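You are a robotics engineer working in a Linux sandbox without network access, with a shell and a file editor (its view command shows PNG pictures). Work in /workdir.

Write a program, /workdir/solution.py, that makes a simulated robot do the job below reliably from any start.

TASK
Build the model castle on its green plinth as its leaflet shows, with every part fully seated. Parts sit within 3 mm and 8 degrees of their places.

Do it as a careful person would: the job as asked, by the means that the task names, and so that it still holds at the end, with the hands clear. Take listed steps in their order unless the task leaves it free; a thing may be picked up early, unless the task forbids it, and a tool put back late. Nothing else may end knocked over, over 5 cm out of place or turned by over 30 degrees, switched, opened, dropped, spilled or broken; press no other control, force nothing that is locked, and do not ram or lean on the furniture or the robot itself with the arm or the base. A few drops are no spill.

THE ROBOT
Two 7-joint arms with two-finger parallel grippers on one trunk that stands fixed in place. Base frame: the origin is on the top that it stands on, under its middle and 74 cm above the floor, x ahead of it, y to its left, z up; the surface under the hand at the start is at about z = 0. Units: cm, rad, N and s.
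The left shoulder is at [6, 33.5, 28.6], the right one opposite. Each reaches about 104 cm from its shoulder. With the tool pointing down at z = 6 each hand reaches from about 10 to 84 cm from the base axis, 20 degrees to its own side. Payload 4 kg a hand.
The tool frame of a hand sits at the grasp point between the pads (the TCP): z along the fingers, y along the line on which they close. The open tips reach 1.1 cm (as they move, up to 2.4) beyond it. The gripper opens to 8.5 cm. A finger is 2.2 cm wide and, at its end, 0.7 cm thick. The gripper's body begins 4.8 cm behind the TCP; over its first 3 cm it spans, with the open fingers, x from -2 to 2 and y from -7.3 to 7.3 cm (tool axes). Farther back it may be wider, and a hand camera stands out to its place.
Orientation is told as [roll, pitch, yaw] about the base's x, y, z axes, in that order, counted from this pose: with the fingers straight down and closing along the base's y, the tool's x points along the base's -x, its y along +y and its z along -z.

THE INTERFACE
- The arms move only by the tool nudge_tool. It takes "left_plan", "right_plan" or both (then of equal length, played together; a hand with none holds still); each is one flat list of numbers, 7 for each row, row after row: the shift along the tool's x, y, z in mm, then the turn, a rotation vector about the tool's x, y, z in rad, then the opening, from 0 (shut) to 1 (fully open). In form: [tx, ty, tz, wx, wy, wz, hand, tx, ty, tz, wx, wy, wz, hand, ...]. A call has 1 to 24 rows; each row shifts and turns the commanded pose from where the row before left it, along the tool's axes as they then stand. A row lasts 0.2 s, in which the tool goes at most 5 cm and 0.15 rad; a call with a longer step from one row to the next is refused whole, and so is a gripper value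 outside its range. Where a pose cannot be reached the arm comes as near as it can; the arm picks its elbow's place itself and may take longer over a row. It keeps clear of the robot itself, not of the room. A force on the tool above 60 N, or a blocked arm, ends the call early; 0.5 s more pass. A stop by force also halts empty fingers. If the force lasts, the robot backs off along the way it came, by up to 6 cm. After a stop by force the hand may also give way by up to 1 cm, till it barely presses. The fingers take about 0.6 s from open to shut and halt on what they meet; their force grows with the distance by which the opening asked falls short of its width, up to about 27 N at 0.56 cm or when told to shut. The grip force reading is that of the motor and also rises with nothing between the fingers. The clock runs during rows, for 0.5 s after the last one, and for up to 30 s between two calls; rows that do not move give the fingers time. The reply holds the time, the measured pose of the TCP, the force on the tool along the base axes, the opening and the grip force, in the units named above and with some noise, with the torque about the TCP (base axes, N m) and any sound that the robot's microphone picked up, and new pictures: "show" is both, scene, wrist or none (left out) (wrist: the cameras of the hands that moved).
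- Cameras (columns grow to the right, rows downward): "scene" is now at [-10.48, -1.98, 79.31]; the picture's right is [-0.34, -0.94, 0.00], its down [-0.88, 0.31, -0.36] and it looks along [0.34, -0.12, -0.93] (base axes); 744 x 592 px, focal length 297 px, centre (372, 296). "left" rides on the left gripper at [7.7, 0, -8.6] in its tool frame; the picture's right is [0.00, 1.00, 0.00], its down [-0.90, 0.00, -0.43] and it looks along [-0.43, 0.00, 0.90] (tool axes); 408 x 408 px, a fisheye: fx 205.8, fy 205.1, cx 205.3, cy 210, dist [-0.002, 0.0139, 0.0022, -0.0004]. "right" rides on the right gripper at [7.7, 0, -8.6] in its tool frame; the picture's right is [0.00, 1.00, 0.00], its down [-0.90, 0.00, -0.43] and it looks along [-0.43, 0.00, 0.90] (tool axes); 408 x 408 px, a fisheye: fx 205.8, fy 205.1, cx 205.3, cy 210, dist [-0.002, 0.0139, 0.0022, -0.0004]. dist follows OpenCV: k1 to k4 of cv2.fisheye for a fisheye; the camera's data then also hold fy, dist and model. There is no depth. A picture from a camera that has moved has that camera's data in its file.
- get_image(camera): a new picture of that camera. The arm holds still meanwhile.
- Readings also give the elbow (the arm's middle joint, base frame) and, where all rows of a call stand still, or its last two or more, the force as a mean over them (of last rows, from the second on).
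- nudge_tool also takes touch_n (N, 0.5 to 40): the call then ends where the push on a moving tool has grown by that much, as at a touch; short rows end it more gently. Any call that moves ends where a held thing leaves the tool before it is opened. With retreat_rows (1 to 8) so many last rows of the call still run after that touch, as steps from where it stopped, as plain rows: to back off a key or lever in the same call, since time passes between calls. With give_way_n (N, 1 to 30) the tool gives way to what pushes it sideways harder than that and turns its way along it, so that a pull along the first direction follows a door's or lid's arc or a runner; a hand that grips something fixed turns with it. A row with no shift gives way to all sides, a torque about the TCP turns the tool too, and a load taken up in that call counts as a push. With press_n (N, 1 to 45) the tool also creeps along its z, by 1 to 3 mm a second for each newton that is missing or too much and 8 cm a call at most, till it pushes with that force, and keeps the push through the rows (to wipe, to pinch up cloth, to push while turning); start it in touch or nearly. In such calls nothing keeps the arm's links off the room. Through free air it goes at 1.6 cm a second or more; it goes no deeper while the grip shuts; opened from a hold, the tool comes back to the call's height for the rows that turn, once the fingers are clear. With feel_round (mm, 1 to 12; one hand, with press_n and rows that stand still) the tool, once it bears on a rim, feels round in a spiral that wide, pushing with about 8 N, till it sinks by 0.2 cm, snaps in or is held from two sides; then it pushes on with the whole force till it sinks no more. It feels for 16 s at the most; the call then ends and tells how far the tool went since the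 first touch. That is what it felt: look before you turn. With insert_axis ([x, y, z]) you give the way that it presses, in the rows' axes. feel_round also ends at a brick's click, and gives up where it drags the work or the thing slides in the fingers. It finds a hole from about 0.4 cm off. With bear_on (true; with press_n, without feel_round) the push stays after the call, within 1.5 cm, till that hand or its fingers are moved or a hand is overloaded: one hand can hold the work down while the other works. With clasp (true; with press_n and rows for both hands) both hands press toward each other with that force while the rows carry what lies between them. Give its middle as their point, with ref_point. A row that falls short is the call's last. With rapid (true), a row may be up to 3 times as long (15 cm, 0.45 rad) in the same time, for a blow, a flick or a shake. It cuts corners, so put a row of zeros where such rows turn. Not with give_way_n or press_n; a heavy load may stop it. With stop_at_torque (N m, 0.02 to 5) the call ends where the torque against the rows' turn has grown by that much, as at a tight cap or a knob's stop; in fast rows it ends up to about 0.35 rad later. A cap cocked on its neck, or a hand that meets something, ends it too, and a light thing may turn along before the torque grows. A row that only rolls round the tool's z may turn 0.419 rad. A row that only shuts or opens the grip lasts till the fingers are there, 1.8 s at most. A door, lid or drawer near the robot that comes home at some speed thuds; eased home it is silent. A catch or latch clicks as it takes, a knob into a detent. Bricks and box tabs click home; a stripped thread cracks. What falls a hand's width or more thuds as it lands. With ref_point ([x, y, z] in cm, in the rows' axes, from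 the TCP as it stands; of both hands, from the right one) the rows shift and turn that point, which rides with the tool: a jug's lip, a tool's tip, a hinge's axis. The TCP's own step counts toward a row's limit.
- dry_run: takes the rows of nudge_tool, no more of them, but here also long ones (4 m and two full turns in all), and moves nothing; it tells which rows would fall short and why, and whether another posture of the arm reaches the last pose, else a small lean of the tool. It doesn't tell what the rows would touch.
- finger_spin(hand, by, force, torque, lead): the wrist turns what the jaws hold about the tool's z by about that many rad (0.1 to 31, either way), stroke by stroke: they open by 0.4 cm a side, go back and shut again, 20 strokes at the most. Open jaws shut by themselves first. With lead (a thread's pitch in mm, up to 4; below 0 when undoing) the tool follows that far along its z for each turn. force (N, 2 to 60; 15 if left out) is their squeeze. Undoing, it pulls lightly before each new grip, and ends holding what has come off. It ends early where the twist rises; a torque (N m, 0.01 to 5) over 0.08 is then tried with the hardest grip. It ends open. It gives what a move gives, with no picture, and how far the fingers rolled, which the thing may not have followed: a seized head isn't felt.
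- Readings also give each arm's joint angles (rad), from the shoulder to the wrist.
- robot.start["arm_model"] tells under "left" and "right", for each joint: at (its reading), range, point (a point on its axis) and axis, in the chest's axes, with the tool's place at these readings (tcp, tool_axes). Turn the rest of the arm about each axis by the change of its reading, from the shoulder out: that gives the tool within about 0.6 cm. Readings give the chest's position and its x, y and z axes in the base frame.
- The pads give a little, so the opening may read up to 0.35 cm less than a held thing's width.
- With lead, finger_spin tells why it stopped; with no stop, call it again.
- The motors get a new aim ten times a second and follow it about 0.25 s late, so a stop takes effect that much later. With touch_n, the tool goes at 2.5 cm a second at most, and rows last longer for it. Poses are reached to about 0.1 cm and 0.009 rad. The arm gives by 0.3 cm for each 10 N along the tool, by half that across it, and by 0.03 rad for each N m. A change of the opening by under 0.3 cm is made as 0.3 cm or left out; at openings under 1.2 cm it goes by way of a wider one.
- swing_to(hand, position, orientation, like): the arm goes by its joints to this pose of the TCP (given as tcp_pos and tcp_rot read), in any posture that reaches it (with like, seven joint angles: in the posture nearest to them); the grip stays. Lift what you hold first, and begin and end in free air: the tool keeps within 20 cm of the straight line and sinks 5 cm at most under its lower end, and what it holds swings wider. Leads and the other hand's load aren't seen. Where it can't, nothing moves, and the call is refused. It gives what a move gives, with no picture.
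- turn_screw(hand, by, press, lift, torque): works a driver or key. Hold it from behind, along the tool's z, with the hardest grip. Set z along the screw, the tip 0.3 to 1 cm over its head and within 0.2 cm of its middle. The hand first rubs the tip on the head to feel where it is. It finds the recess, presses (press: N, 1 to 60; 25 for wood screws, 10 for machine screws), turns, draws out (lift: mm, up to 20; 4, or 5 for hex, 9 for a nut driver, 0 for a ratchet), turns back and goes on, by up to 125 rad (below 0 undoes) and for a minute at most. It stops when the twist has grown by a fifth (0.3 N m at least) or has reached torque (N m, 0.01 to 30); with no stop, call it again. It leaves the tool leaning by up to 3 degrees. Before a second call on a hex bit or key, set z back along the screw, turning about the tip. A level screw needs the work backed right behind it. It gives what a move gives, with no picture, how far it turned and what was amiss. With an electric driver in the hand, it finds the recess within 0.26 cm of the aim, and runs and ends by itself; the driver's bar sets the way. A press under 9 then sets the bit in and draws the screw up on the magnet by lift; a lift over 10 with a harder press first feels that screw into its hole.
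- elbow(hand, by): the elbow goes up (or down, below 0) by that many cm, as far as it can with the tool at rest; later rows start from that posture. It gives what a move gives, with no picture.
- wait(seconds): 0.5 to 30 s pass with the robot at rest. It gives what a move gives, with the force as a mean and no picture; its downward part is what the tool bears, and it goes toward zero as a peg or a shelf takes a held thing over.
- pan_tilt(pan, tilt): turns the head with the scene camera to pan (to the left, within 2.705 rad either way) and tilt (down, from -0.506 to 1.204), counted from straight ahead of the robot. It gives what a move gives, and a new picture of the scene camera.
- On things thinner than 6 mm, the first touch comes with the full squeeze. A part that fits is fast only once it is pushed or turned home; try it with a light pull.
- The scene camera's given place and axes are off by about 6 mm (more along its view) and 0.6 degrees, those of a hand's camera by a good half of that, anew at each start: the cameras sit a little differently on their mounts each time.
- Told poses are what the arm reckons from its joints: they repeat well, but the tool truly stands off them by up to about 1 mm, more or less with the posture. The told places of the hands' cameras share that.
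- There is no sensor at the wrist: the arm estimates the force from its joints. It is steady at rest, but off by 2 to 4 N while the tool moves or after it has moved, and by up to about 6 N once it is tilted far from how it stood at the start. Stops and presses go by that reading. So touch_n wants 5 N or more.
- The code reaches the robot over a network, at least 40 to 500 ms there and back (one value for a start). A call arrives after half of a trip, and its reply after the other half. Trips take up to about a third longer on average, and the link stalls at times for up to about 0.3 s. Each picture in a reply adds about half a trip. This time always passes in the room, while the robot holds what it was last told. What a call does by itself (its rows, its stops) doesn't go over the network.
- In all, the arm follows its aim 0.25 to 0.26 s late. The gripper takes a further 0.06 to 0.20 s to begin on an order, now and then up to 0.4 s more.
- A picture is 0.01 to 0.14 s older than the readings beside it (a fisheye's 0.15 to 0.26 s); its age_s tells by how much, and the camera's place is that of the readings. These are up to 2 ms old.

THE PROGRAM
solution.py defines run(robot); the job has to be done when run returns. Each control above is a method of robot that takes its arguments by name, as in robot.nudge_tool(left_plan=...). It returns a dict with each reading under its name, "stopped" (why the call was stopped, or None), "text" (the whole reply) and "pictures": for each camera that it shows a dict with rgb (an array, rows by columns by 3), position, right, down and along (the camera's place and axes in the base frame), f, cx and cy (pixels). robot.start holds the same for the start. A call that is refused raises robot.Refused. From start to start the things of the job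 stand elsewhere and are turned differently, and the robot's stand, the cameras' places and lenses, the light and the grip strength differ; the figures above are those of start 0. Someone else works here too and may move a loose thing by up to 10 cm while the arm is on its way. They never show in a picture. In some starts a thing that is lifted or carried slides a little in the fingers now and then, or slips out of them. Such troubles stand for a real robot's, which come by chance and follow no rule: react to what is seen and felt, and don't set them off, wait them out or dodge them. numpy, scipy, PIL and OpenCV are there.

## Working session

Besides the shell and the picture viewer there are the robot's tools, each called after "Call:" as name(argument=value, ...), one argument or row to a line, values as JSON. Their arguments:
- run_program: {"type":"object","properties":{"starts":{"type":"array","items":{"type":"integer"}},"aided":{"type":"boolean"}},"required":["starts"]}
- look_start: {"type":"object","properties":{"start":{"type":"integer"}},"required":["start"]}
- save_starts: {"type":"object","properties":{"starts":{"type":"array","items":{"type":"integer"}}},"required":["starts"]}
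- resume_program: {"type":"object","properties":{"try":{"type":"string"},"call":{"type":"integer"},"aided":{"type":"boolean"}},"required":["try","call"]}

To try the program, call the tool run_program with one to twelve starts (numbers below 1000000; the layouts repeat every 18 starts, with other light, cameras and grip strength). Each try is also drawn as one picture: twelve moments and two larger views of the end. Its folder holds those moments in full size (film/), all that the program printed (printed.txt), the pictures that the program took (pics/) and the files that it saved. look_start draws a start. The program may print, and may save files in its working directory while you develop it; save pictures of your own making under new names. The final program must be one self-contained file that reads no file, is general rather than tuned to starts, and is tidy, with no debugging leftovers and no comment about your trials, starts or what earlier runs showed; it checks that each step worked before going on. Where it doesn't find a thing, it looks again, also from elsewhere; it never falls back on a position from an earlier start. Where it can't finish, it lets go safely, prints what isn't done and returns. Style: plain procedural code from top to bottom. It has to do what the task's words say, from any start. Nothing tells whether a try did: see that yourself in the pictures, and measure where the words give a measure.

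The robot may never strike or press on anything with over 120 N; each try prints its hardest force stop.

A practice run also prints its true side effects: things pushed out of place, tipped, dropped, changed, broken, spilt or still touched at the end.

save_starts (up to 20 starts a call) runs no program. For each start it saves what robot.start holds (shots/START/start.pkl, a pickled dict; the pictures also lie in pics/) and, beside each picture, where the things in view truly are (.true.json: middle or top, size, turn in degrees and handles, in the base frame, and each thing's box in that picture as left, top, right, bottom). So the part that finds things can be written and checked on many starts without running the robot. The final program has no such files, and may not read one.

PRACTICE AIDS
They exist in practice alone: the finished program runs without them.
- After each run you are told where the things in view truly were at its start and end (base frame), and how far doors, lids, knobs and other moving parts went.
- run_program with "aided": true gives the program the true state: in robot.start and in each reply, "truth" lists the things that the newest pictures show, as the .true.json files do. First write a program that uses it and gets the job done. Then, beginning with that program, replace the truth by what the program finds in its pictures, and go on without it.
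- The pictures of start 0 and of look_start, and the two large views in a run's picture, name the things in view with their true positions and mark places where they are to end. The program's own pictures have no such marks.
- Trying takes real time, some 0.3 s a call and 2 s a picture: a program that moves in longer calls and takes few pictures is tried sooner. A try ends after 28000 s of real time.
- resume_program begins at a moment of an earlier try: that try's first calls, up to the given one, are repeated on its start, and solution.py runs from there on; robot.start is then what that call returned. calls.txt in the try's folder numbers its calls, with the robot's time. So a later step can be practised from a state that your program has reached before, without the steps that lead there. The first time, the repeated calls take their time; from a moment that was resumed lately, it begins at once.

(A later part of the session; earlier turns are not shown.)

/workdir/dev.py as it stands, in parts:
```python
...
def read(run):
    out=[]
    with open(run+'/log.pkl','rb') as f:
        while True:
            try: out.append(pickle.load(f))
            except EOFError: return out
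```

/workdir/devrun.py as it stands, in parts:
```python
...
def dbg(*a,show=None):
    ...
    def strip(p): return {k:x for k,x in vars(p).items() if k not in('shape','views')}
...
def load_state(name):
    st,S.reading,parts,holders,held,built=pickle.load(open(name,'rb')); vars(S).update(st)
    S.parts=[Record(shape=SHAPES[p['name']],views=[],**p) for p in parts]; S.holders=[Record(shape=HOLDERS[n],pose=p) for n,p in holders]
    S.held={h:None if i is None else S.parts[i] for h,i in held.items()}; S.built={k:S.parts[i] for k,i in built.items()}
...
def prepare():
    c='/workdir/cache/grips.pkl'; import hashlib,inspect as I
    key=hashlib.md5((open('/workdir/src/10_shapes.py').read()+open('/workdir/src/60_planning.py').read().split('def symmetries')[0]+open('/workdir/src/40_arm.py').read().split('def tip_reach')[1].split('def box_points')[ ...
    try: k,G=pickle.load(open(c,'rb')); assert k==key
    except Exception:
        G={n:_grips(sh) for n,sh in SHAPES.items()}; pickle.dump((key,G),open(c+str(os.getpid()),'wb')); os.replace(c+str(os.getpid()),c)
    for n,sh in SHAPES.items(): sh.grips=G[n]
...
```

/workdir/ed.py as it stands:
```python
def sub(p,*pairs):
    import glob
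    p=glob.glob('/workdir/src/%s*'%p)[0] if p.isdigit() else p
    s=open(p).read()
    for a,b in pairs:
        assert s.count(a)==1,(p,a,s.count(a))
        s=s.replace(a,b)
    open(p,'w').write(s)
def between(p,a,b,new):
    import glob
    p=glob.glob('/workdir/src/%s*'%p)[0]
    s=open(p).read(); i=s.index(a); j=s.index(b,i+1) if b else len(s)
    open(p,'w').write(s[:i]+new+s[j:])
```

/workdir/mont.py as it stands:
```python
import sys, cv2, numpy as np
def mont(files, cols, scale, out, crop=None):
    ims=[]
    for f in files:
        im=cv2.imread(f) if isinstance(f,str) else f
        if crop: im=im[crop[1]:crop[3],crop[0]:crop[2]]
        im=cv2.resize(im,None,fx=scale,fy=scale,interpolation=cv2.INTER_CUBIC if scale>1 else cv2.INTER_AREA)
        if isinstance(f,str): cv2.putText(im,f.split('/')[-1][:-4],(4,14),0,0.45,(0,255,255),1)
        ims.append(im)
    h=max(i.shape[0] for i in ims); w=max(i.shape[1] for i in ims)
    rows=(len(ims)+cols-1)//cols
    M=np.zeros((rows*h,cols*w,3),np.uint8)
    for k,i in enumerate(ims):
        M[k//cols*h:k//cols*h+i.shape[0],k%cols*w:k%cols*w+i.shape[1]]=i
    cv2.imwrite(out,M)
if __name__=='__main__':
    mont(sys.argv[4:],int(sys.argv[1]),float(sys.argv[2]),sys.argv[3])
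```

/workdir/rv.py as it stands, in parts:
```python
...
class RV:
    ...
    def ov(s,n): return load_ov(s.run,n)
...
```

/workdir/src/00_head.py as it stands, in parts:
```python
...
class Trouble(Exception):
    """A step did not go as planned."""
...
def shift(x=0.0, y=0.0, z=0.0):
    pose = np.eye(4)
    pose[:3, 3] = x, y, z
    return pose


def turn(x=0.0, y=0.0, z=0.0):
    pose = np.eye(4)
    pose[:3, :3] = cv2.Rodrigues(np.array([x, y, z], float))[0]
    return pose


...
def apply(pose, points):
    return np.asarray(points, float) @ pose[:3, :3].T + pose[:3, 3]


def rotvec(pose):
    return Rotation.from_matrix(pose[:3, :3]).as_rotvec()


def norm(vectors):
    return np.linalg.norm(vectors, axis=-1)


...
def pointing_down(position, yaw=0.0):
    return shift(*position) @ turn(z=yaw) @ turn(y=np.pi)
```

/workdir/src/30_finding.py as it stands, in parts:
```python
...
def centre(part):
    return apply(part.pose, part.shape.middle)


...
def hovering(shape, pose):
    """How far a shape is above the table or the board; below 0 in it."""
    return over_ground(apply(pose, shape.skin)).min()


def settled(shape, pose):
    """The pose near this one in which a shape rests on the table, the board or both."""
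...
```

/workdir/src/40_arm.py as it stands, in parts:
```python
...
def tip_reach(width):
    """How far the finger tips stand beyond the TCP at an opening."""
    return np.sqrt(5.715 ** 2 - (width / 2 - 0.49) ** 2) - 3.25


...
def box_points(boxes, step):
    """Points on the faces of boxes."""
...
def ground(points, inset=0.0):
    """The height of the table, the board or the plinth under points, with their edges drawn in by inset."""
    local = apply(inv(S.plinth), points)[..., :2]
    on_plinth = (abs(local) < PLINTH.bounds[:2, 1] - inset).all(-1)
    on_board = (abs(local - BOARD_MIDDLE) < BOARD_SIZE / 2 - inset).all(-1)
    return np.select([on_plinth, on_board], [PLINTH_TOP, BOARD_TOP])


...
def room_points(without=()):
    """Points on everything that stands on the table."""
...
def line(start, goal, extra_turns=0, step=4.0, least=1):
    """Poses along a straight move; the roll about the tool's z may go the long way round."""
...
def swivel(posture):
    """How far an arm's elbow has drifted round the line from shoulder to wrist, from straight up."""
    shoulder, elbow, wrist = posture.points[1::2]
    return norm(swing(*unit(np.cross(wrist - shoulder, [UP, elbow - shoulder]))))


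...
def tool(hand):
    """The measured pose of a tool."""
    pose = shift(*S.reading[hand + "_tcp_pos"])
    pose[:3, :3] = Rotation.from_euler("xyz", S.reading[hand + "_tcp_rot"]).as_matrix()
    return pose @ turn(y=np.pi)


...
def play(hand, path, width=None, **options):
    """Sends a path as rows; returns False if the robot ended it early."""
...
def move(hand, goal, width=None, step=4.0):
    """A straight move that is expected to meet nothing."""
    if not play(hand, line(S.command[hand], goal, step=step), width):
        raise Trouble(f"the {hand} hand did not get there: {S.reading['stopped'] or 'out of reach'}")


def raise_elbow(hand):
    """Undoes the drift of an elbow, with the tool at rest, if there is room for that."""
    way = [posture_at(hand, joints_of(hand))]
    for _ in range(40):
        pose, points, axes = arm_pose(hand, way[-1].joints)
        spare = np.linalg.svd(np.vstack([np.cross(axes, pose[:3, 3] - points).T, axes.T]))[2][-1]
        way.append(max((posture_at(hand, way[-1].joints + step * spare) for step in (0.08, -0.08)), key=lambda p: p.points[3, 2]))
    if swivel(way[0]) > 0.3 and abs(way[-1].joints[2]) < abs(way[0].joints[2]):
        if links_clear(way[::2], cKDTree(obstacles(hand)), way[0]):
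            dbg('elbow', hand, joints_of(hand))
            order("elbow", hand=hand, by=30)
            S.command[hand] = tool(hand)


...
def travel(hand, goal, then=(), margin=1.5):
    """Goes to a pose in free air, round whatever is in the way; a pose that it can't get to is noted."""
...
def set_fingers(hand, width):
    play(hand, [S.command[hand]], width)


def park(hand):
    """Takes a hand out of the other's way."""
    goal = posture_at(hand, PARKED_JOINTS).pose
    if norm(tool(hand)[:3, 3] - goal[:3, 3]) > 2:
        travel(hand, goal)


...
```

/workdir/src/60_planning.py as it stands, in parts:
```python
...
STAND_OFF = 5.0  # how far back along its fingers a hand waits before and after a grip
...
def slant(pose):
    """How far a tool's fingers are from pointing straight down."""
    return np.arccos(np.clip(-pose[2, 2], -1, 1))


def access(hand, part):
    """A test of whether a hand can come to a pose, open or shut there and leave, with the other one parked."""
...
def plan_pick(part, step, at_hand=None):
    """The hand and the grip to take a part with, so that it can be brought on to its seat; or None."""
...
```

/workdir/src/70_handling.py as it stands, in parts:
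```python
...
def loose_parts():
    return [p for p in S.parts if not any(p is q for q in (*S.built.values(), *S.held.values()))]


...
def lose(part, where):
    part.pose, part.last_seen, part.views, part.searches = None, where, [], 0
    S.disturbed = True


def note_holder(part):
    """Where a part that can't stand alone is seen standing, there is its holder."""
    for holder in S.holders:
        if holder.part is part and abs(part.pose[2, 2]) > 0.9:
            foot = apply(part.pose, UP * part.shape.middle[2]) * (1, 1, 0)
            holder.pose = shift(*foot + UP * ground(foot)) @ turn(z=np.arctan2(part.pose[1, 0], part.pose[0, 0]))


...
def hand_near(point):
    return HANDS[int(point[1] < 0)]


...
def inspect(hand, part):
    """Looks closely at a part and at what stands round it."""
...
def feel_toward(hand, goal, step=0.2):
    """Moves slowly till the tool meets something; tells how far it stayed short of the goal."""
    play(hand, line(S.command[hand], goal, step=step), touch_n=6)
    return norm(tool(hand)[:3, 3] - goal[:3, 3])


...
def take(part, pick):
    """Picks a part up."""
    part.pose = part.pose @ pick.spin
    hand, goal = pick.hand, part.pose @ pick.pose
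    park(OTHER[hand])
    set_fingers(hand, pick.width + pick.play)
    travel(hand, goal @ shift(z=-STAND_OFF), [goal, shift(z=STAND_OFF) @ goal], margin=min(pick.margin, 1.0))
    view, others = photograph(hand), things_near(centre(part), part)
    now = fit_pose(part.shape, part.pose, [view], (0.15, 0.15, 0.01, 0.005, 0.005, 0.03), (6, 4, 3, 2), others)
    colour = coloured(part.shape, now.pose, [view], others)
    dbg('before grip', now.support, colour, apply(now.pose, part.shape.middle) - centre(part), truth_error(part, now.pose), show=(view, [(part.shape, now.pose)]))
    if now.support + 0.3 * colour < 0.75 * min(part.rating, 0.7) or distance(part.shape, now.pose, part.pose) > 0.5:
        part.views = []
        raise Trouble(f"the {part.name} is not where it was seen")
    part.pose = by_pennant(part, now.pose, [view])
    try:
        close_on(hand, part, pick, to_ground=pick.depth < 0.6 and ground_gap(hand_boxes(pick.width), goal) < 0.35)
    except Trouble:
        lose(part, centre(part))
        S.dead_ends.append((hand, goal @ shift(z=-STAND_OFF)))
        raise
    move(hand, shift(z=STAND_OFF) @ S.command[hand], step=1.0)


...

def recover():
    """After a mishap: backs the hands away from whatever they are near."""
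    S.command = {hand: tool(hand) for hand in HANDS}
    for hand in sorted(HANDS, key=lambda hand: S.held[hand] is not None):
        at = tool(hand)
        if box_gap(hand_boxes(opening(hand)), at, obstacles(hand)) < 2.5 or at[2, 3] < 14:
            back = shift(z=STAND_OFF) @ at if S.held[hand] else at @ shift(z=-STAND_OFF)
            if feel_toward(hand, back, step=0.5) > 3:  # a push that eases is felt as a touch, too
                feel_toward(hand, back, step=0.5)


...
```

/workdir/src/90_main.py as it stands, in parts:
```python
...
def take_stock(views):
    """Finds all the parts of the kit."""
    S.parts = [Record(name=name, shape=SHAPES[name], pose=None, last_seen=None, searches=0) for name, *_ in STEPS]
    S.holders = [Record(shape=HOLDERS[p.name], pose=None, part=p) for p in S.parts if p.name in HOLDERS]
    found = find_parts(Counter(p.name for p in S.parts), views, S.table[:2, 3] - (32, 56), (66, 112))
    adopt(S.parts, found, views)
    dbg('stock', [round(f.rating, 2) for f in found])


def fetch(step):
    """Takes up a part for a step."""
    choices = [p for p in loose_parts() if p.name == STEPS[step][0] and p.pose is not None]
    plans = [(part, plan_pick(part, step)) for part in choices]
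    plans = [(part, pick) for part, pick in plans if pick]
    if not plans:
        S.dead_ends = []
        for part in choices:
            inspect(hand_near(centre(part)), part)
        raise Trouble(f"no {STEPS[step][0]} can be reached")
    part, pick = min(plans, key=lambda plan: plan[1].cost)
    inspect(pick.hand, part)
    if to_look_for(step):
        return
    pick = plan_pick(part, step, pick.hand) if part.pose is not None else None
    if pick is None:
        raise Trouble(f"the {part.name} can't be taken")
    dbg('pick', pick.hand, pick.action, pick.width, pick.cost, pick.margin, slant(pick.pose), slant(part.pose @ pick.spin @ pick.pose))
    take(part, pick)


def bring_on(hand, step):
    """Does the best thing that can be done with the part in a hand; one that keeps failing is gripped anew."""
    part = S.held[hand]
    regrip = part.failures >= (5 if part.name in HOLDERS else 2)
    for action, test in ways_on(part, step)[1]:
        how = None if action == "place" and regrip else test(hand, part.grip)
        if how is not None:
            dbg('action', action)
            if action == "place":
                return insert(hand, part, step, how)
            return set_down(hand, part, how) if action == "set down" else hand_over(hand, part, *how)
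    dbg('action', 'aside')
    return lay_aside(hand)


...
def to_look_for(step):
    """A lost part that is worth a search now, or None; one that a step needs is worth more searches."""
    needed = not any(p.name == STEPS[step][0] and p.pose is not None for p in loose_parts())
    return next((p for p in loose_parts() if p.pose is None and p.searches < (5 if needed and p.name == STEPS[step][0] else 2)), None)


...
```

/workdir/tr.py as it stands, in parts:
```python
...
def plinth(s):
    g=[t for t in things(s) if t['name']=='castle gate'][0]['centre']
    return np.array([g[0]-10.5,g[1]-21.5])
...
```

View /workdir/v/ov.png

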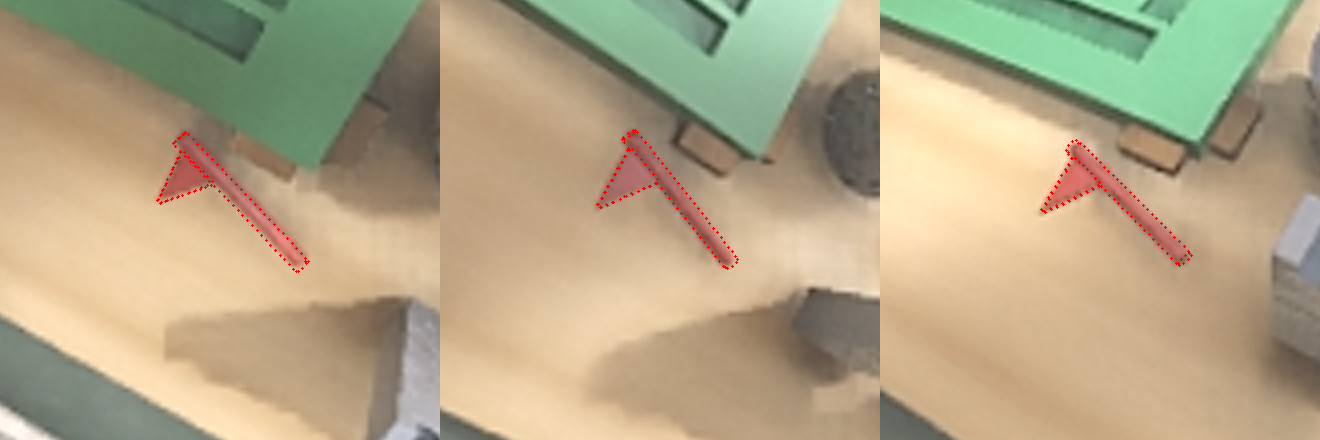

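```bash
cd /workdir && ls runs/025_start43/state* | tail -8; grep "TROUBLE\|INJECT\|TRIAL\|search\|UNSEAT" runs/025_start43/dbg.txt | cut -c1-190 | tail -32
```

```text
runs/025_start43/state578.pkl
runs/025_start43/state618.pkl
runs/025_start43/state673.pkl
runs/025_start43/state726.pkl
runs/025_start43/state759.pkl
runs/025_start43/state767.pkl
runs/025_start43/state776.pkl
runs/025_start43/state788.pkl
  71  245 | search 1 ((portcullis 0.60 [27.20 -8.46 4.49] T[-0.00 0.04 -0.01] yaw+0 tilt 5/5))
 102  334 | TRIAL {'step': 5, 'slide': [0, 0.8, 0.1]} 96 T[-0.11 -0.01 -0.06] yaw+0 tilt 0/0
 119  364 | TROUBLE the right hand did not get hold of the portcullis
 147  413 | search 1 ((portcullis 0.79 [21.90 11.55 5.29] T[-0.10 -0.05 -0.01] yaw+0 tilt 1/0))
 191  505 | TROUBLE the portcullis does not go in
 252  671 | UNSEATED 5
 269  707 | TROUBLE the right hand did not get hold of the portcullis
 299  774 | search 1 ((portcullis 0.61 [16.05 11.13 1.77] T[-0.05 0.03 -0.13] yaw-0 tilt 105/105))
 345  893 | TRIAL {'step': 5, 'slide': [0.3, 1.6, -0.08]} 242 T[-0.03 0.04 -0.09] yaw-0 tilt 0/0
 359  917 | INJECT slide 0 0.40 0.15
 367  950 | TROUBLE the portcullis has slid in the right hand
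 392 1023 | TRIAL {'step': 5, 'slide': [0, 0.4, 0.15]} 46 T[-0.04 0.06 -0.07] yaw-1 tilt 0/0
 409 1059 | TROUBLE the right hand did not get hold of the portcullis
 436 1111 | search 1 ((portcullis 0.78 [21.93 11.64 5.26] T[0.03 0.04 -0.04] yaw+1 tilt 2/0))
 453 1153 | TROUBLE the portcullis has slipped out of the right hand
 487 1243 | search 1 ((portcullis 0.59 [21.90 11.58 5.90] T[0.00 -0.12 0.60] yaw-1 tilt 2/0))
 503 1288 | TROUBLE the right hand did not get hold of the portcullis
 535 1360 | search 1 ((portcullis 0.78 [21.64 11.53 5.22] T[-0.36 0.03 -0.08] yaw+1 tilt 5/0))
 578 1456 | TROUBLE the portcullis does not go in
 595 1517 | TRIAL {'step': 5, 'drop': 0.5, 'via': [20, -14]} 202 T[-0.08 0.01 -0.07] yaw+0 tilt 0/0
 616 1560 | INJECT drop [-4.99 18.18 19.29]
 618 1563 | TROUBLE the portcullis has slipped out of the right hand
 645 1621 | search 1 ((portcullis 0.80 [21.21 28.14 0.99] T[-0.09 0.04 -0.11] yaw-0 tilt 90/90))
 673 1713 | TROUBLE the portcullis has slipped out of the left hand
 698 1773 | search 1 ((long wall 0.67 [39.44 -9.95 1.45] T[-0.06 0.05 -0.05] yaw-0 tilt 90/90) (portcullis 0.73 [29.76 -7.96 1.37] T[-0.14 -0.06 -0.43] yaw+1 tilt 89/90))
 726 1838 | TROUBLE the right hand did not get hold of the portcullis
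 749 1884 | search 1 ((portcullis 0.77 [29.77 -7.93 1.70] T[-0.13 -0.03 -0.10] yaw+0 tilt 89/90))
 759 1916 | TROUBLE no portcullis can be reached
 767 1932 | TROUBLE no portcullis can be reached
 776 1960 | TROUBLE no portcullis can be reached
 788 1994 | TROUBLE no portcullis can be reached
 788 1994 | TRIAL {'step': 5, 'drop': 0.3, 'via': [-20, -5]} 193 NOT BUILT
```

```bash
cd /workdir && python3 t11.py 025_start43 788 portcullis 5; awk '$1>=645 && $1<=749' runs/025_start43/dbg.txt | grep -v "elbow\|recheck" | cut -c1-190; grep -n "^6[5-7][0-9]" runs/025_start43/calls.txt | cut -c1-140 | tail -16
```

```text
[[ 0.92  0.37  0.09 29.53]
 [ 0.08  0.02 -1.   -4.29]
 [-0.37  0.93 -0.01  1.79]] hover -0.13588730651025338 [19.5   4.33 -0.34]
526
c1.52 sl0.38 gg-0.39 bg1.56 d0.22 [ 0.    2.11 -0.35] 1.57 [False, False]
c1.52 sl0.38 gg-0.39 bg1.56 d0.22 [ 0.   -2.11 -0.35] 1.57 [False, False]
c1.01 sl0.38 gg-0.42 bg1.41 d0.22 [0.   2.11 2.15] 1.57 [False, False]
c1.01 sl0.38 gg-0.42 bg1.41 d0.22 [ 0.   -2.11  2.15] 1.57 [False, False]
c0.98 sl0.38 gg-0.42 bg1.38 d0.22 [0.   2.11 2.95] 1.57 [False, False]
c0.98 sl0.38 gg-0.42 bg1.38 d0.22 [ 0.   -2.11  2.95] 1.57 [False, False]
c0.95 sl0.38 gg-0.43 bg1.34 d0.22 [0.   2.11 3.65] 1.57 [False, False]
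c0.95 sl0.38 gg-0.43 bg1.34 d0.22 [ 0.   -2.11  3.65] 1.57 [False, False]
 645 1621 | search 1 ((portcullis 0.80 [21.21 28.14 0.99] T[-0.09 0.04 -0.11] yaw-0 tilt 90/90))
 648 1642 | inspected portcullis 1 0.79 0.61 [0.02 -0.00 0.11] T[-0.07 0.04 0.00] yaw-0 tilt 90/90
 648 1645 | pick right hand over 4.20 0.95 0.15 1.57 0.00
 651 1656 | before grip 0.66 0.55 [0.19 -0.14 -0.00] T[0.12 -0.10 -0.00] yaw-0 tilt 90/90 <ov67>
 654 1661 | ground [-0.03 -0.04 0.23] (0.10 0.30 1.70) True
 656 1665 | closed 0.06 False 4.16 4.20 (0.30 0.70 -0.60)
 657 1668 | action hand over
 665 1696 | measured 0.28 0.50 0.45 T[-0.01 0.14 0.12] yaw+0 tilt 45/45 T[0.05 0.08 -0.13] yaw+0 tilt 45/45 <ov68>
 665 1696 | offered T[0.05 0.15 -0.01] yaw+0 tilt 45/45 <ov69>
 668 1703 | closed 0.06 False 0.40 0.40 (1.80 -2.40 0.40)
 671 1709 | action place
 673 1713 | TROUBLE the portcullis has slipped out of the left hand
 684 1740 | plinth 0.49 [-0.003 -0.052 -0.002] -2.43 
 684 1741 | seat 4 4 0.46 0.46 0.08 0.12 0.31 0 T[-0.03 0.09 -0.04] yaw-0 tilt 0/0 <ov70>
 698 1773 | search 1 ((long wall 0.67 [39.44 -9.95 1.45] T[-0.06 0.05 -0.05] yaw-0 tilt 90/90) (portcullis 0.73 [29.76 -7.96 1.37] T[-0.14 -0.06 -0.43] yaw+1 tilt 89/90))
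 709 1795 | plinth 0.55 [0.07 0.04 -0.02] -0.90 
 709 1795 | seat 4 4 0.49 0.49 0.08 0.11 0.31 0 T[0.04 0.13 -0.07] yaw-0 tilt 0/0 <ov71>
 717 1820 | inspected portcullis 3 0.67 0.44 [-0.05 -0.01 -0.08] T[-0.19 -0.06 -0.51] yaw+0 tilt 89/90
 717 1821 | pick right hand over 4.20 0.95 0.15 1.57 0.09
 722 1831 | before grip 0.50 0.88 [0.017 -0.021 -0.000] T[-0.17 -0.09 -0.51] yaw-0 tilt 89/90 <ov72>
 724 1835 | closed 0.59 True 4.83 4.20 (1.10 0.30 2.40)
 726 1838 | TROUBLE the right hand did not get hold of the portcullis
 736 1853 | plinth 0.55 [-0.014 -0.054 -0.005] -0.01 
 736 1853 | seat 4 4 0.47 0.47 0.06 0.10 0.28 0 T[0.03 0.08 -0.07] yaw-0 tilt 0/0 <ov73>
 749 1884 | search 1 ((portcullis 0.77 [29.77 -7.93 1.70] T[-0.13 -0.03 -0.10] yaw+0 tilt 89/90))
664:664 1446.9 s get_image
665:665 1447.1 s get_image
666:666 1449.8 s nudge_tool
667:667 1452.2 s nudge_tool
668:668 1453.4 s nudge_tool
669:669 1454.4 s nudge_tool
670:670 1455.8 s nudge_tool
671:671 1459.2 s nudge_tool
672:672 1461.3 s nudge_tool
673:673 1462.9 s wait
674:674 1468.0 s nudge_tool
675:675 1469.6 s elbow
676:676 1475.3 s nudge_tool
677:677 1475.4 s get_image
678:678 1481.5 s nudge_tool
679:679 1481.6 s get_image
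```

View /workdir/v/ov.png

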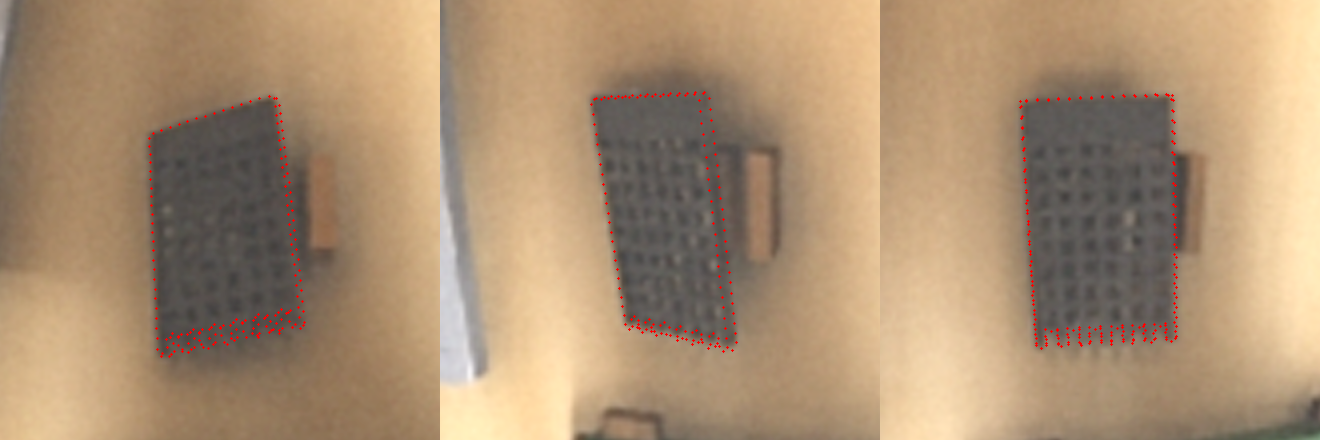

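```bash
cd /workdir && cat > inspstat.py <<'EOF'
import re,glob,sys,numpy as np,collections
E=collections.defaultdict(list)
for d in sorted(sum((glob.glob('runs/%s_start*'%r) for r in sys.argv[1:]),[])):
    try: L=open(d+'/dbg.txt').read().split('\n')
    except Exception: continue
    for i,l in enumerate(L):
        m=re.search(r'inspected ([a-z ]+) (\d) ([\d.]+) ([\d.]+) \[.*?\] T\[(.*?)\] yaw(\S+) tilt (\d+)/(\d+)',l)
        if m and any('pick' in x for x in L[i+1:i+3]):
            e=np.array(m[5].split(),float); dt=abs(int(m[7])-int(m[8]))
            E[m[1]].append((np.hypot(*e[:2]),e[2],dt))
            if abs(e[2])>.25 or dt>2 and m[1]!='flag' or np.hypot(*e[:2])>.4: print(d[5:],l[:4],l[22:].strip()[:110])
for k,v in E.items():
    v=np.array(v); print(k,len(v),'xy %.2f z %.2f+-%.2f tilt %.1f'%(np.median(v[:,0]),v[:,1].mean(),v[:,1].std(),v[:,2].mean()))
EOF
python3 inspstat.py 021 023 024 025
```

```text
021_start38  525 battlement 3 0.50 0.31 [-0.43 -0.07 0.08] T[-0.16 -0.25 -0.09] yaw-9 tilt 23/19
021_start39  467 roof 3 0.86 0.58 [0.03 -0.06 -0.13] T[-0.05 -0.08 -0.09] yaw+0 tilt 3/0
023_start37   48 short wall 3 0.58 0.40 [-0.14 0.12 0.08] T[-0.26 -0.00 -0.04] yaw-1 tilt 22/26
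023_start37  888 tower foot 3 0.59 0.40 [-0.07 -0.04 -0.05] T[-0.06 0.10 0.03] yaw+0 tilt 105/108
023_start37  978 short wall 3 0.67 0.50 [-0.09 0.10 -0.17] T[-0.08 -0.07 -0.16] yaw+1 tilt 14/17
023_start37 1379 turret 3 0.43 0.31 [-0.03 0.14 -0.14] T[0.29 -0.88 -0.05] yaw+0 tilt 9/85
023_start40  256 long wall 3 0.76 0.56 [-0.47 0.43 -0.21] T[1.43 1.04 0.00] yaw-0 tilt 90/90
023_start40  434 long wall 3 0.70 0.56 [0.003 0.044 -0.043] T[0.02 -1.73 0.00] yaw-0 tilt 2/2
023_start47  293 keep 3 0.65 0.46 [-0.01 -0.07 0.18] T[-0.01 -0.06 0.28] yaw+1 tilt 0/0
023_start47 1361 roof 3 0.67 0.43 [-0.048 0.020 -0.020] T[-0.11 0.05 0.04] yaw+0 tilt 122/125
023_start48  206 long wall 3 0.57 0.46 [0.005 0.007 0.000] T[-3.48 1.24 0.44] yaw-0 tilt 7/7
023_start48  826 tower foot 3 0.38 0.29 [-0.057 -0.020 -0.032] T[8.00 1.63 0.31] yaw+0 tilt 6/0
023_start48  845 tower foot 3 0.42 0.33 [-0.11 0.34 -0.46] T[8.04 2.19 -0.16] yaw+0 tilt 6/0
023_start48  864 tower foot 3 0.41 0.31 [0.16 -0.00 0.34] T[8.15 2.13 0.19] yaw+0 tilt 7/0
023_start48  883 tower foot 3 0.32 0.25 [-0.05 -0.12 0.01] T[8.06 2.00 0.20] yaw+0 tilt 6/0
023_start48  900 tower foot 3 0.33 0.26 [0.18 -0.08 -0.49] T[8.22 1.93 -0.28] yaw+0 tilt 4/0
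023_start48  916 tower foot 3 0.31 0.24 [-0.97 -0.06 0.42] T[7.26 1.87 0.14] yaw+0 tilt 3/0
023_start48  932 tower foot 3 0.39 0.29 [0.34 -0.19 -0.01] T[7.60 1.68 0.13] yaw+0 tilt 3/0
023_start48  943 tower foot 3 0.39 0.29 [0.28 0.38 -0.13] T[7.87 2.06 0.00] yaw+0 tilt 0/0
023_start48 1295 flag 3 0.64 0.39 [0.001 -0.016 0.043] T[-2.76 -1.66 -0.05] yaw-2 tilt 90/90
023_start48 1313 flag 3 0.64 0.41 [-0.11 -0.04 0.08] T[-2.74 -1.72 -0.05] yaw-1 tilt 90/90
023_start48 1345 flag 3 0.65 0.41 [0.028 -0.045 -0.000] T[-2.74 -1.73 -0.05] yaw-1 tilt 90/90
023_start48 1363 flag 3 0.64 0.41 [-0.07 -0.07 0.12] T[-2.74 -1.79 -0.05] yaw+0 tilt 90/90
023_start48 1394 flag 3 0.66 0.41 [0.03 -0.06 -0.00] T[-2.77 -1.74 -0.05] yaw-0 tilt 90/90
023_start48 1412 flag 3 0.65 0.41 [-0.03 -0.05 0.08] T[-2.74 -1.78 -0.05] yaw-0 tilt 90/90
023_start48 1443 flag 3 0.64 0.40 [0.035 -0.022 -0.000] T[-2.77 -1.69 -0.05] yaw-1 tilt 90/90
023_start48 1461 flag 3 0.66 0.42 [-0.07 -0.05 0.24] T[-2.75 -1.77 -0.05] yaw-1 tilt 90/90
023_start48 1493 flag 3 0.64 0.40 [0.032 -0.054 -0.000] T[-2.79 -1.68 -0.05] yaw-1 tilt 90/90
023_start48 1509 flag 3 0.65 0.41 [-0.06 -0.01 0.13] T[-2.77 -1.68 -0.05] yaw-2 tilt 90/90
023_start48 1540 flag 3 0.64 0.40 [0.028 -0.044 -0.000] T[-2.78 -1.67 -0.05] yaw-0 tilt 90/90
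023_start48 1558 flag 3 0.66 0.42 [-0.08 -0.02 0.21] T[-2.78 -1.72 -0.05] yaw-0 tilt 90/90
023_start48 1590 flag 3 0.64 0.40 [0.016 -0.051 -0.000] T[-2.79 -1.63 -0.05] yaw-1 tilt 90/90
023_start48 1607 flag 3 0.66 0.41 [-0.09 0.02 0.20] T[-2.79 -1.66 -0.05] yaw-0 tilt 90/90
024_start57  255 long wall 3 0.58 0.47 [-0.03 1.83 -0.08] T[-0.09 0.03 0.23] yaw+0 tilt 94/90
024_start57  308 long wall 3 0.57 0.38 [0.18 -1.79 0.33] T[0.08 -1.77 0.48] yaw-0 tilt 101/90
024_start57  343 long wall 3 0.66 0.49 [-0.04 -1.80 -0.11] T[-0.03 0.06 0.41] yaw-0 tilt 102/90
024_start57  502 long wall 3 0.50 0.40 [0.00 -0.07 0.47] T[-0.01 0.01 0.56] yaw+0 tilt 97/90
025_start43  258 portcullis 3 0.65 0.52 [0.04 -0.01 -0.17] T[5.89 0.45 2.91] yaw-0 tilt 2/105
025_start43  399 portcullis 3 0.60 0.39 [0.14 -0.02 0.62] T[0.10 0.04 0.55] yaw-1 tilt 0/0
025_start43  444 portcullis 3 0.75 0.51 [0.16 0.00 -0.02] T[0.19 0.04 -0.06] yaw+1 tilt 4/0
025_start43  495 portcullis 3 0.57 0.36 [0.01 0.08 0.01] T[0.01 -0.04 0.60] yaw+2 tilt 2/0
025_start43  541 portcullis 3 0.79 0.54 [0.046 -0.014 -0.019] T[-0.31 0.02 -0.10] yaw+1 tilt 4/0
025_start43  717 portcullis 3 0.67 0.44 [-0.05 -0.01 -0.08] T[-0.19 -0.06 -0.51] yaw+0 tilt 89/90
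short wall 62 xy 0.06 z -0.01+-0.04 tilt 0.2
long wall 31 xy 0.07 z 0.07+-0.16 tilt 1.2
keep 23 xy 0.06 z 0.01+-0.06 tilt 0.0
gate 22 xy 0.05 z -0.00+-0.01 tilt 0.0
portcullis 34 xy 0.07 z 0.06+-0.53 tilt 3.7
gatehouse top 23 xy 0.06 z -0.03+-0.03 tilt 0.1
tower foot 50 xy 0.06 z 0.01+-0.08 tilt 0.9
turret 40 xy 0.07 z -0.01+-0.02 tilt 2.0
roof 33 xy 0.09 z -0.01+-0.03 tilt 0.5
battlement 23 xy 0.07 z -0.02+-0.06 tilt 0.4
flag 37 xy 0.13 z -0.01+-0.06 tilt 0.6
```

```bash
cd /workdir && sed -n '/^def fit_pose/,/^def /p' src/20_edges.py; awk '$1>=503 && $1<=595' runs/025_start43/dbg.txt | grep -v "elbow\|recheck\|plinth\|base" | cut -c1-200
```

```text
def fit_pose(shape, pose, views, spread, reaches, others=(), prior=None, axes=np.eye(3)):
    """Fits a shape's pose to the edges in views.

    spread is how far it may shift and turn from the prior along the axes (columns). The result's
    support is the share of its edges that the pictures confirm.
    """
    prior = pose if prior is None else prior
    both = np.kron(np.eye(2), axes)
    support, stiffness, edges = 0.0, np.eye(6), None
    for k, reach in enumerate(reaches):
        if k % 2 == 0:
            edges = [seen_edges(view, shape, pose, others) for view in views]
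        found = [match_edges(view, pose, e, reach, shape.colour == "red") for view, e in zip(views, edges) if len(e[0])]
        if not found:
            break
        points, rates, offsets, weights = (np.concatenate(a) for a in zip(*found))
        middle = apply(pose, shape.middle)
        rows = twist_rows(points, rates, middle) @ both
        pull = np.r_[apply(prior, shape.middle) - middle, rotvec(prior @ inv(pose))] @ both
        step, stiffness = solve(rows, offsets, weights, spread, pull, max(reach / 3, 0.7))
        support = (weights * robust(offsets - rows @ step, 1.2)).sum() / (len(weights) + 10)
        step = both @ step
        pose = shift(*middle + step[:3]) @ turn(*step[3:]) @ shift(*-middle) @ pose
    return Record(pose=pose, support=support, error=np.sqrt(np.diag(np.linalg.inv(stiffness))))


def calibrate(views, reaches=(9, 9, 5, 5, 3, 2, 2)):
 503 1288 | TROUBLE the right hand did not get hold of the portcullis
 517 1322 | seat 4 4 0.40 0.41 0.03 0.07 0.31 0 T[-0.02 0.01 -0.06] yaw+0 tilt 0/0 <ov53>
 518 1325 | swing right [1.25 0.18 0.82 1.87 -0.14 1.15 0.17] [0.55 0.15 0.00 1.85 0.00 1.14 0.00]
 535 1360 | on seat 0.78 0.52
 535 1360 | search 1 ((portcullis 0.78 [21.64 11.53 5.22] T[-0.36 0.03 -0.08] yaw+1 tilt 5/0))
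 541 1375 | inspected portcullis 3 0.79 0.54 [0.046 -0.014 -0.019] T[-0.31 0.02 -0.10] yaw+1 tilt 4/0
 541 1376 | pick left place 0.40 0.60 0.60 0.00 0.07
 546 1385 | before grip 0.50 0.86 [-0.03 0.08 -0.00] T[-0.34 0.10 -0.10] yaw+0 tilt 4/0 <ov54>
 549 1389 | closed 0.08 False 0.40 0.40 (1.00 0.50 0.50)
 550 1392 | action place
 552 1396 | hold portcullis 0.40 0.50 9.69 [-0.024 0.010 -0.000] T[-0.20 0.08 -0.11] yaw+0 tilt 0/4 <ov55>
 555 1409 | measured 0.35 0.49 0.45 T[-0.20 0.12 -0.02] yaw+0 tilt 0/4 T[-0.21 0.12 0.26] yaw+0 tilt 2/4 <ov56>
 558 1415 | hold portcullis 0.47 0.51 1.04 [-0.013 -0.036 -0.000] T[-0.24 0.06 -0.02] yaw-0 tilt 0/4 <ov57>
 560 1419 | touch 0 [0.08 -0.07 5.98] (0.10 0.80 0.70) True T[-0.18 0.16 -6.10] yaw+0 tilt 0/3
 561 1422 | pressed 5.98 (-0.30 -0.20 11.90) T[-0.18 0.16 -6.00] yaw+0 tilt 0/3
 563 1425 | hold portcullis 0.47 0.51 1.08 [0.01 -0.10 0.00] T[-0.22 0.02 0.02] yaw-0 tilt 0/3 <ov58>
 565 1429 | touch 1 [-0.06 -0.01 6.01] (0.10 1.00 2.10) True T[-0.23 0.05 -6.10] yaw+0 tilt 0/3
 566 1432 | pressed 6.00 (-0.20 1.70 10.00) T[-0.23 0.05 -6.10] yaw+0 tilt 0/2
 568 1434 | hold portcullis 0.47 0.49 0.40 [0.02 -0.09 -0.00] T[-0.24 0.07 -0.03] yaw+0 tilt 0/2 <ov59>
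 570 1438 | touch 2 [-0.15 -0.05 6.01] (-1.40 -1.00 0.60) True T[-0.09 -0.06 -6.09] yaw+0 tilt 0/2
 571 1441 | pressed 5.99 (-1.80 2.00 12.40) T[-0.19 -0.06 -5.99] yaw+0 tilt 0/2
 573 1444 | hold portcullis 0.39 0.41 0.25 [0.015 -0.027 0.000] T[-0.14 0.05 -0.08] yaw-0 tilt 0/2 <ov60>
 575 1449 | touch 3 [0.12 0.07 6.00] (0.90 -0.10 0.00) True T[-0.18 0.16 -6.08] yaw-0 tilt 0/2
 576 1452 | pressed 5.99 (1.00 2.60 11.60) T[-0.18 0.26 -5.98] yaw-0 tilt 0/2
 578 1456 | TROUBLE the portcullis does not go in
 578 1456 | action place
 580 1458 | hold portcullis 0.35 0.51 9.11 [0.001 -0.024 -0.000] T[-0.13 0.09 -0.12] yaw-0 tilt 0/2 <ov61>
 585 1481 | measured 0.16 0.50 0.49 T[-0.05 0.14 -0.06] yaw-0 tilt 0/1 T[-0.06 0.06 -0.01] yaw-0 tilt 1/1 <ov62>
 588 1487 | hold portcullis 0.46 0.51 1.94 [-0.018 -0.043 -0.000] T[-0.12 0.08 -0.07] yaw+0 tilt 0/1 <ov63>
 591 1512 | touch 0 [-0.034 0.035 -0.005] (1.50 -1.30 1.00) True T[-0.08 0.01 -0.07] yaw+0 tilt 0/1
 594 1516 | seat 5 1 0.46 0.49 0.05 0.07 0.82 0 T[-0.08 0.01 -0.07] yaw+0 tilt 0/0 <ov64>
 595 1517 | TRIAL {'step': 5, 'drop': 0.5, 'via': [20, -14]} 202 T[-0.08 0.01 -0.07] yaw+0 tilt 0/0
 595 1517 | STEP 5 portcullis
```

```bash
cd /workdir && python3 - <<'EOF'
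from ed import *
sub('70',('''    """Where a part that can't stand alone is seen standing, there is its holder."""
    for holder in S.holders:
        if holder.part is part and abs(part.pose[2, 2]) > 0.9:
''','''    """Where a part that can't stand alone is seen standing beside the plinth, there is its holder."""
    for holder in S.holders:
        if holder.part is part and abs(part.pose[2, 2]) > 0.9 and ground(centre(part)) < PLINTH_TOP:
'''),
('''    except Trouble:
        lose(part, centre(part))
''','''    except Trouble:
        part.misses += 1
        lose(part, centre(part))
'''),
('''def recover():''','''def drag(part):
    """Draws a part that can't be gripped to more open ground, with the shut finger tips pressed on it."""
    plan, part.misses = plan_drag(part), 0
    if plan is None:
        S.dead_ends = []
        raise Trouble(f"the {part.name} can't be reached")
    hand, pose, way = plan
    dbg('DRAG', hand, pose[:3, 3], slant(pose), way)
    park(OTHER[hand])
    set_fingers(hand, 0)
    travel(hand, pose @ shift(z=-STAND_OFF), [pose, *line(pose, shift(*way) @ pose)], margin=0.3)
    S.dead_ends.append((hand, pose @ shift(z=-STAND_OFF)))
    lose(part, centre(part) + way / 2)
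    if feel_toward(hand, pose @ shift(z=0.7), step=0.3) < 1.5:
        at = S.command[hand]
        play(hand, line(at, shift(*way) @ at, least=20), press_n=7, insert_axis=(-at[2, :3]).tolist())
        dbg('dragged', tool(hand)[:3, 3] - at[:3, 3], S.reading[hand + '_force'], S.reading['stopped'])
    move(hand, S.command[hand] @ shift(z=-STAND_OFF), step=1.5)


def recover():'''))
sub('40',("if swivel(way[0]) > 0.3 and abs(way[-1].joints[2]) < abs(way[0].joints[2]):",
 "if swivel(way[0]) > 0.3 and abs(way[-1].joints[2]) < abs(way[0].joints[2]) - 0.25:"))
open('src/60_planning.py','a').write('''

def ways_out(part):
    """Level shifts that take a part to more open ground without running it into anything, the best first."""
    skin = apply(part.pose, part.shape.skin[::2])
    board = np.c_[BOARD_MIDDLE - BOARD_SIZE / 2, BOARD_MIDDLE + BOARD_SIZE / 2]
    board = apply(S.plinth, box_points(np.array([[*board, [BOARD_TOP - PLINTH_TOP] * 2]]), 0.4))
    points = np.vstack([room_points([part]), board])
    tree = cKDTree(points[points[:, 2] > skin[:, 2].min() + 0.25])
    ways = []
    for angle in np.arctan2(*part.pose[1::-1, int(abs(part.pose[2, 0]) > 0.7)]) + np.arange(24) * np.pi / 12:
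        crowding = np.inf
        for length in np.arange(0, 24.1, 0.5):
            way = length * np.array([np.cos(angle), np.sin(angle), 0])
            gaps = np.minimum(tree.query(skin + way, distance_upper_bound=4)[0], 4)
            if (gaps < 0.35).sum() > 1.3 * crowding + 2:
                break
            crowding = min(crowding, (gaps < 0.35).sum())
            shoulder = min(norm(centre(part) + way - (6, SIDE[hand] * 33, 0)) for hand in HANDS)
            merit = gaps.mean() + min(gaps.min(), 2) + 0.2 * min(shoulder, 27) - 1.5 * (np.ptp(ground(skin + way)) > 0)
            if length % 2 == 0 and length:
                ways.append((merit - 0.05 * length - 0.03 * norm(centre(part) + way - S.plinth[:3, 3]), way))
    return [way for _, way in sorted(ways, key=lambda entry: -entry[0])]


def plan_drag(part):
    """A hand, a pose in which its shut finger tips rest on a part, and the shift to draw it by; or None."""
    if hovering(part.shape, part.pose) < -0.45 or part.name in HOLDERS and abs(part.pose[2, 2]) > 0.9:
        return None
    works, skin = {hand: access(hand, part) for hand in HANDS}, apply(part.pose, part.shape.skin)
    spots = []
    for point in sorted(skin, key=lambda point: norm(point[:2] - skin[:, :2].mean(0))):
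        under = skin[norm(skin[:, :2] - point[:2]) < 1.1]
        if all(norm(point[:2] - spot[:2]) > 1.5 for spot in spots):
            spots.append(np.r_[under[:, :2].mean(0), under[:, 2].max()])
    leans = [turn()] + [turn(*size * np.array([np.cos(k * np.pi / 3), np.sin(k * np.pi / 3), 0])) for size in (0.4, 0.8) for k in range(6)]
    hands = sorted(HANDS, key=lambda hand: abs(norm(spots[0] - (6, SIDE[hand] * 33, 0)) - 40))
    touches = ((hand, shift(*spot) @ lean @ pointing_down((0, 0, 0), k * np.pi / 4) @ shift(z=-tip_reach(0) - norm(rotvec(lean))))
               for spot in spots[:5] for lean in leans for hand in hands for k in range(8))
    touches = list(islice((touch for touch in touches if works[touch[0]](touch[1], 0, 0, 0.35)), 10))
    for way in ways_out(part)[:40]:
        for hand, pose in touches:
            if all(works[hand](at, 0, 0, 0.35) for at in line(pose, shift(*way) @ pose, step=1.5)[::-1]):
                return hand, pose, way
    return None
''')
between('90','def fetch','def bring_on','''def fetch(step):
    """Takes up a part for a step; one that can't be gripped where it lies is drawn away from there."""
    plans = [(p, plan_pick(p, step)) for p in loose_parts() if p.name == STEPS[step][0] and p.pose is not None]
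    if not plans:
        raise Trouble(f"no {STEPS[step][0]} was found")
    part, pick = min(plans, key=lambda plan: plan[1].cost if plan[1] else np.inf)
    hand = pick.hand if pick else hand_near(centre(part))
    inspect(hand, part)
    if part.pose is None or to_look_for(step):
        return
    pick = plan_pick(part, step, hand)
    if pick is None or part.misses >= 2 and pick.margin < 0.2:
        return drag(part)
    dbg('pick', pick.hand, pick.action, pick.width, pick.cost, pick.margin, slant(pick.pose), slant(part.pose @ pick.spin @ pick.pose))
    return take(part, pick)


''')
sub('90',("last_seen=None, searches=0)","last_seen=None, searches=0, misses=0)"))
EOF
cat > t17.py <<'EOF'
from rv import *
import sys
np.set_printoptions(precision=2,suppress=True,linewidth=200)
D.dbg=lambda *a,**k:None
prepare()
def fix():
    for h in S.holders:
        if h.shape is HOLDERS['portcullis']: h.pose=S.table@shift(20,2,-1.3)
for f,name,step in (('025_start46/state301','flag',14),('025_start43/state788','portcullis',5),(sorted(glob.glob('runs/025_start57/state*'),key=lambda f:int(f.split('state')[1][:-4]))[-1][5:-4],'long wall',2)):
    load_state('runs/%s.pkl'%f); S.dead_ends=[]; fix()
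    part=[p for p in S.parts if p.name==name][0]; t=time.time()
    W=ways_out(part); t1=time.time(); P=plan_drag(part)
    print(f,apply(inv(S.plinth),centre(part)),'ways',len(W),[w[:2].round().tolist() for w in W[:4]],'%.0fs %.0fs'%(t1-t,time.time()-t1))
    if P:
        print('  ',P[0],P[1][:3,3]-centre(part),slant(P[1]),P[2]); part.pose=settled(part.shape,shift(*P[2])@part.pose); t=time.time(); P=plan_pick(part,step)
        print('  ',P and (P.hand,P.action,P.width,P.margin,round(P.cost,2)),'%.0fs'%(time.time()-t))
EOF
python3 t17.py
```

```text
025_start46/state301 [-9.86 10.64 -1.09] ways 92 [[3.0, -2.0], [4.0, -1.0], [4.0, -0.0], [4.0, 1.0]] 0s 0s
   left [ 0.16 -1.83  2.73] 0.39999999999999997 [ 3.35 -2.19  0.  ]
   ('left', 'hand over', 0.5, 0.15, np.float64(1.01)) 1s
025_start43/state788 [19.5   4.33 -0.34] ways 40 [[1.0, -8.0], [1.0, -10.0], [3.0, -8.0], [3.0, -3.0]] 0s 0s
   right [-0.25  0.58  2.67] 0.0 [ 0.72 -7.97  0.  ]
   ('right', 'hand over', 4.2, 0.15, np.float64(0.95)) 2s
025_start57/state187 [16.58 21.15 -1.54] ways 2 [[0.0, -4.0], [0.0, -2.0]] 0s 0s
   right [-0.05 -0.1   2.99] 0.0 [ 0.15 -4.    0.  ]
   ('right', 'hand over', 4.6, 0.15, np.float64(1.12)) 2s
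```

```bash
cd /workdir && cat > t18.py <<'EOF'
from rv import *
np.set_printoptions(precision=2,suppress=True,linewidth=200)
D.dbg=lambda *a,**k:None
prepare(); load_state('runs/025_start57/state187.pkl')
part=[p for p in S.parts if p.name=='long wall'][0]
im=np.full((500,1100,3),255,np.uint8)
def put(P,c):
    L=apply(inv(S.plinth),P)
    for u,v,z in L: 
        if z<4: cv2.circle(im,(int(300+u*16),int(560-v*16)),1,c,-1)
put(room_points([part]),(0,0,0)); put(apply(part.pose,part.shape.skin),(255,0,0))
cv2.line(im,(0,int(560-18.5*16)),(int(300+38*16),int(560-18.5*16)),(0,0,255))
Image.fromarray(im).save('v/ov.png'); print(part.pose[:3])
EOF
python3 t18.py
```

```text
[[ -0.04  -0.     1.    49.26]
 [  1.     0.     0.04 -15.01]
 [ -0.     1.     0.     0.6 ]]
```

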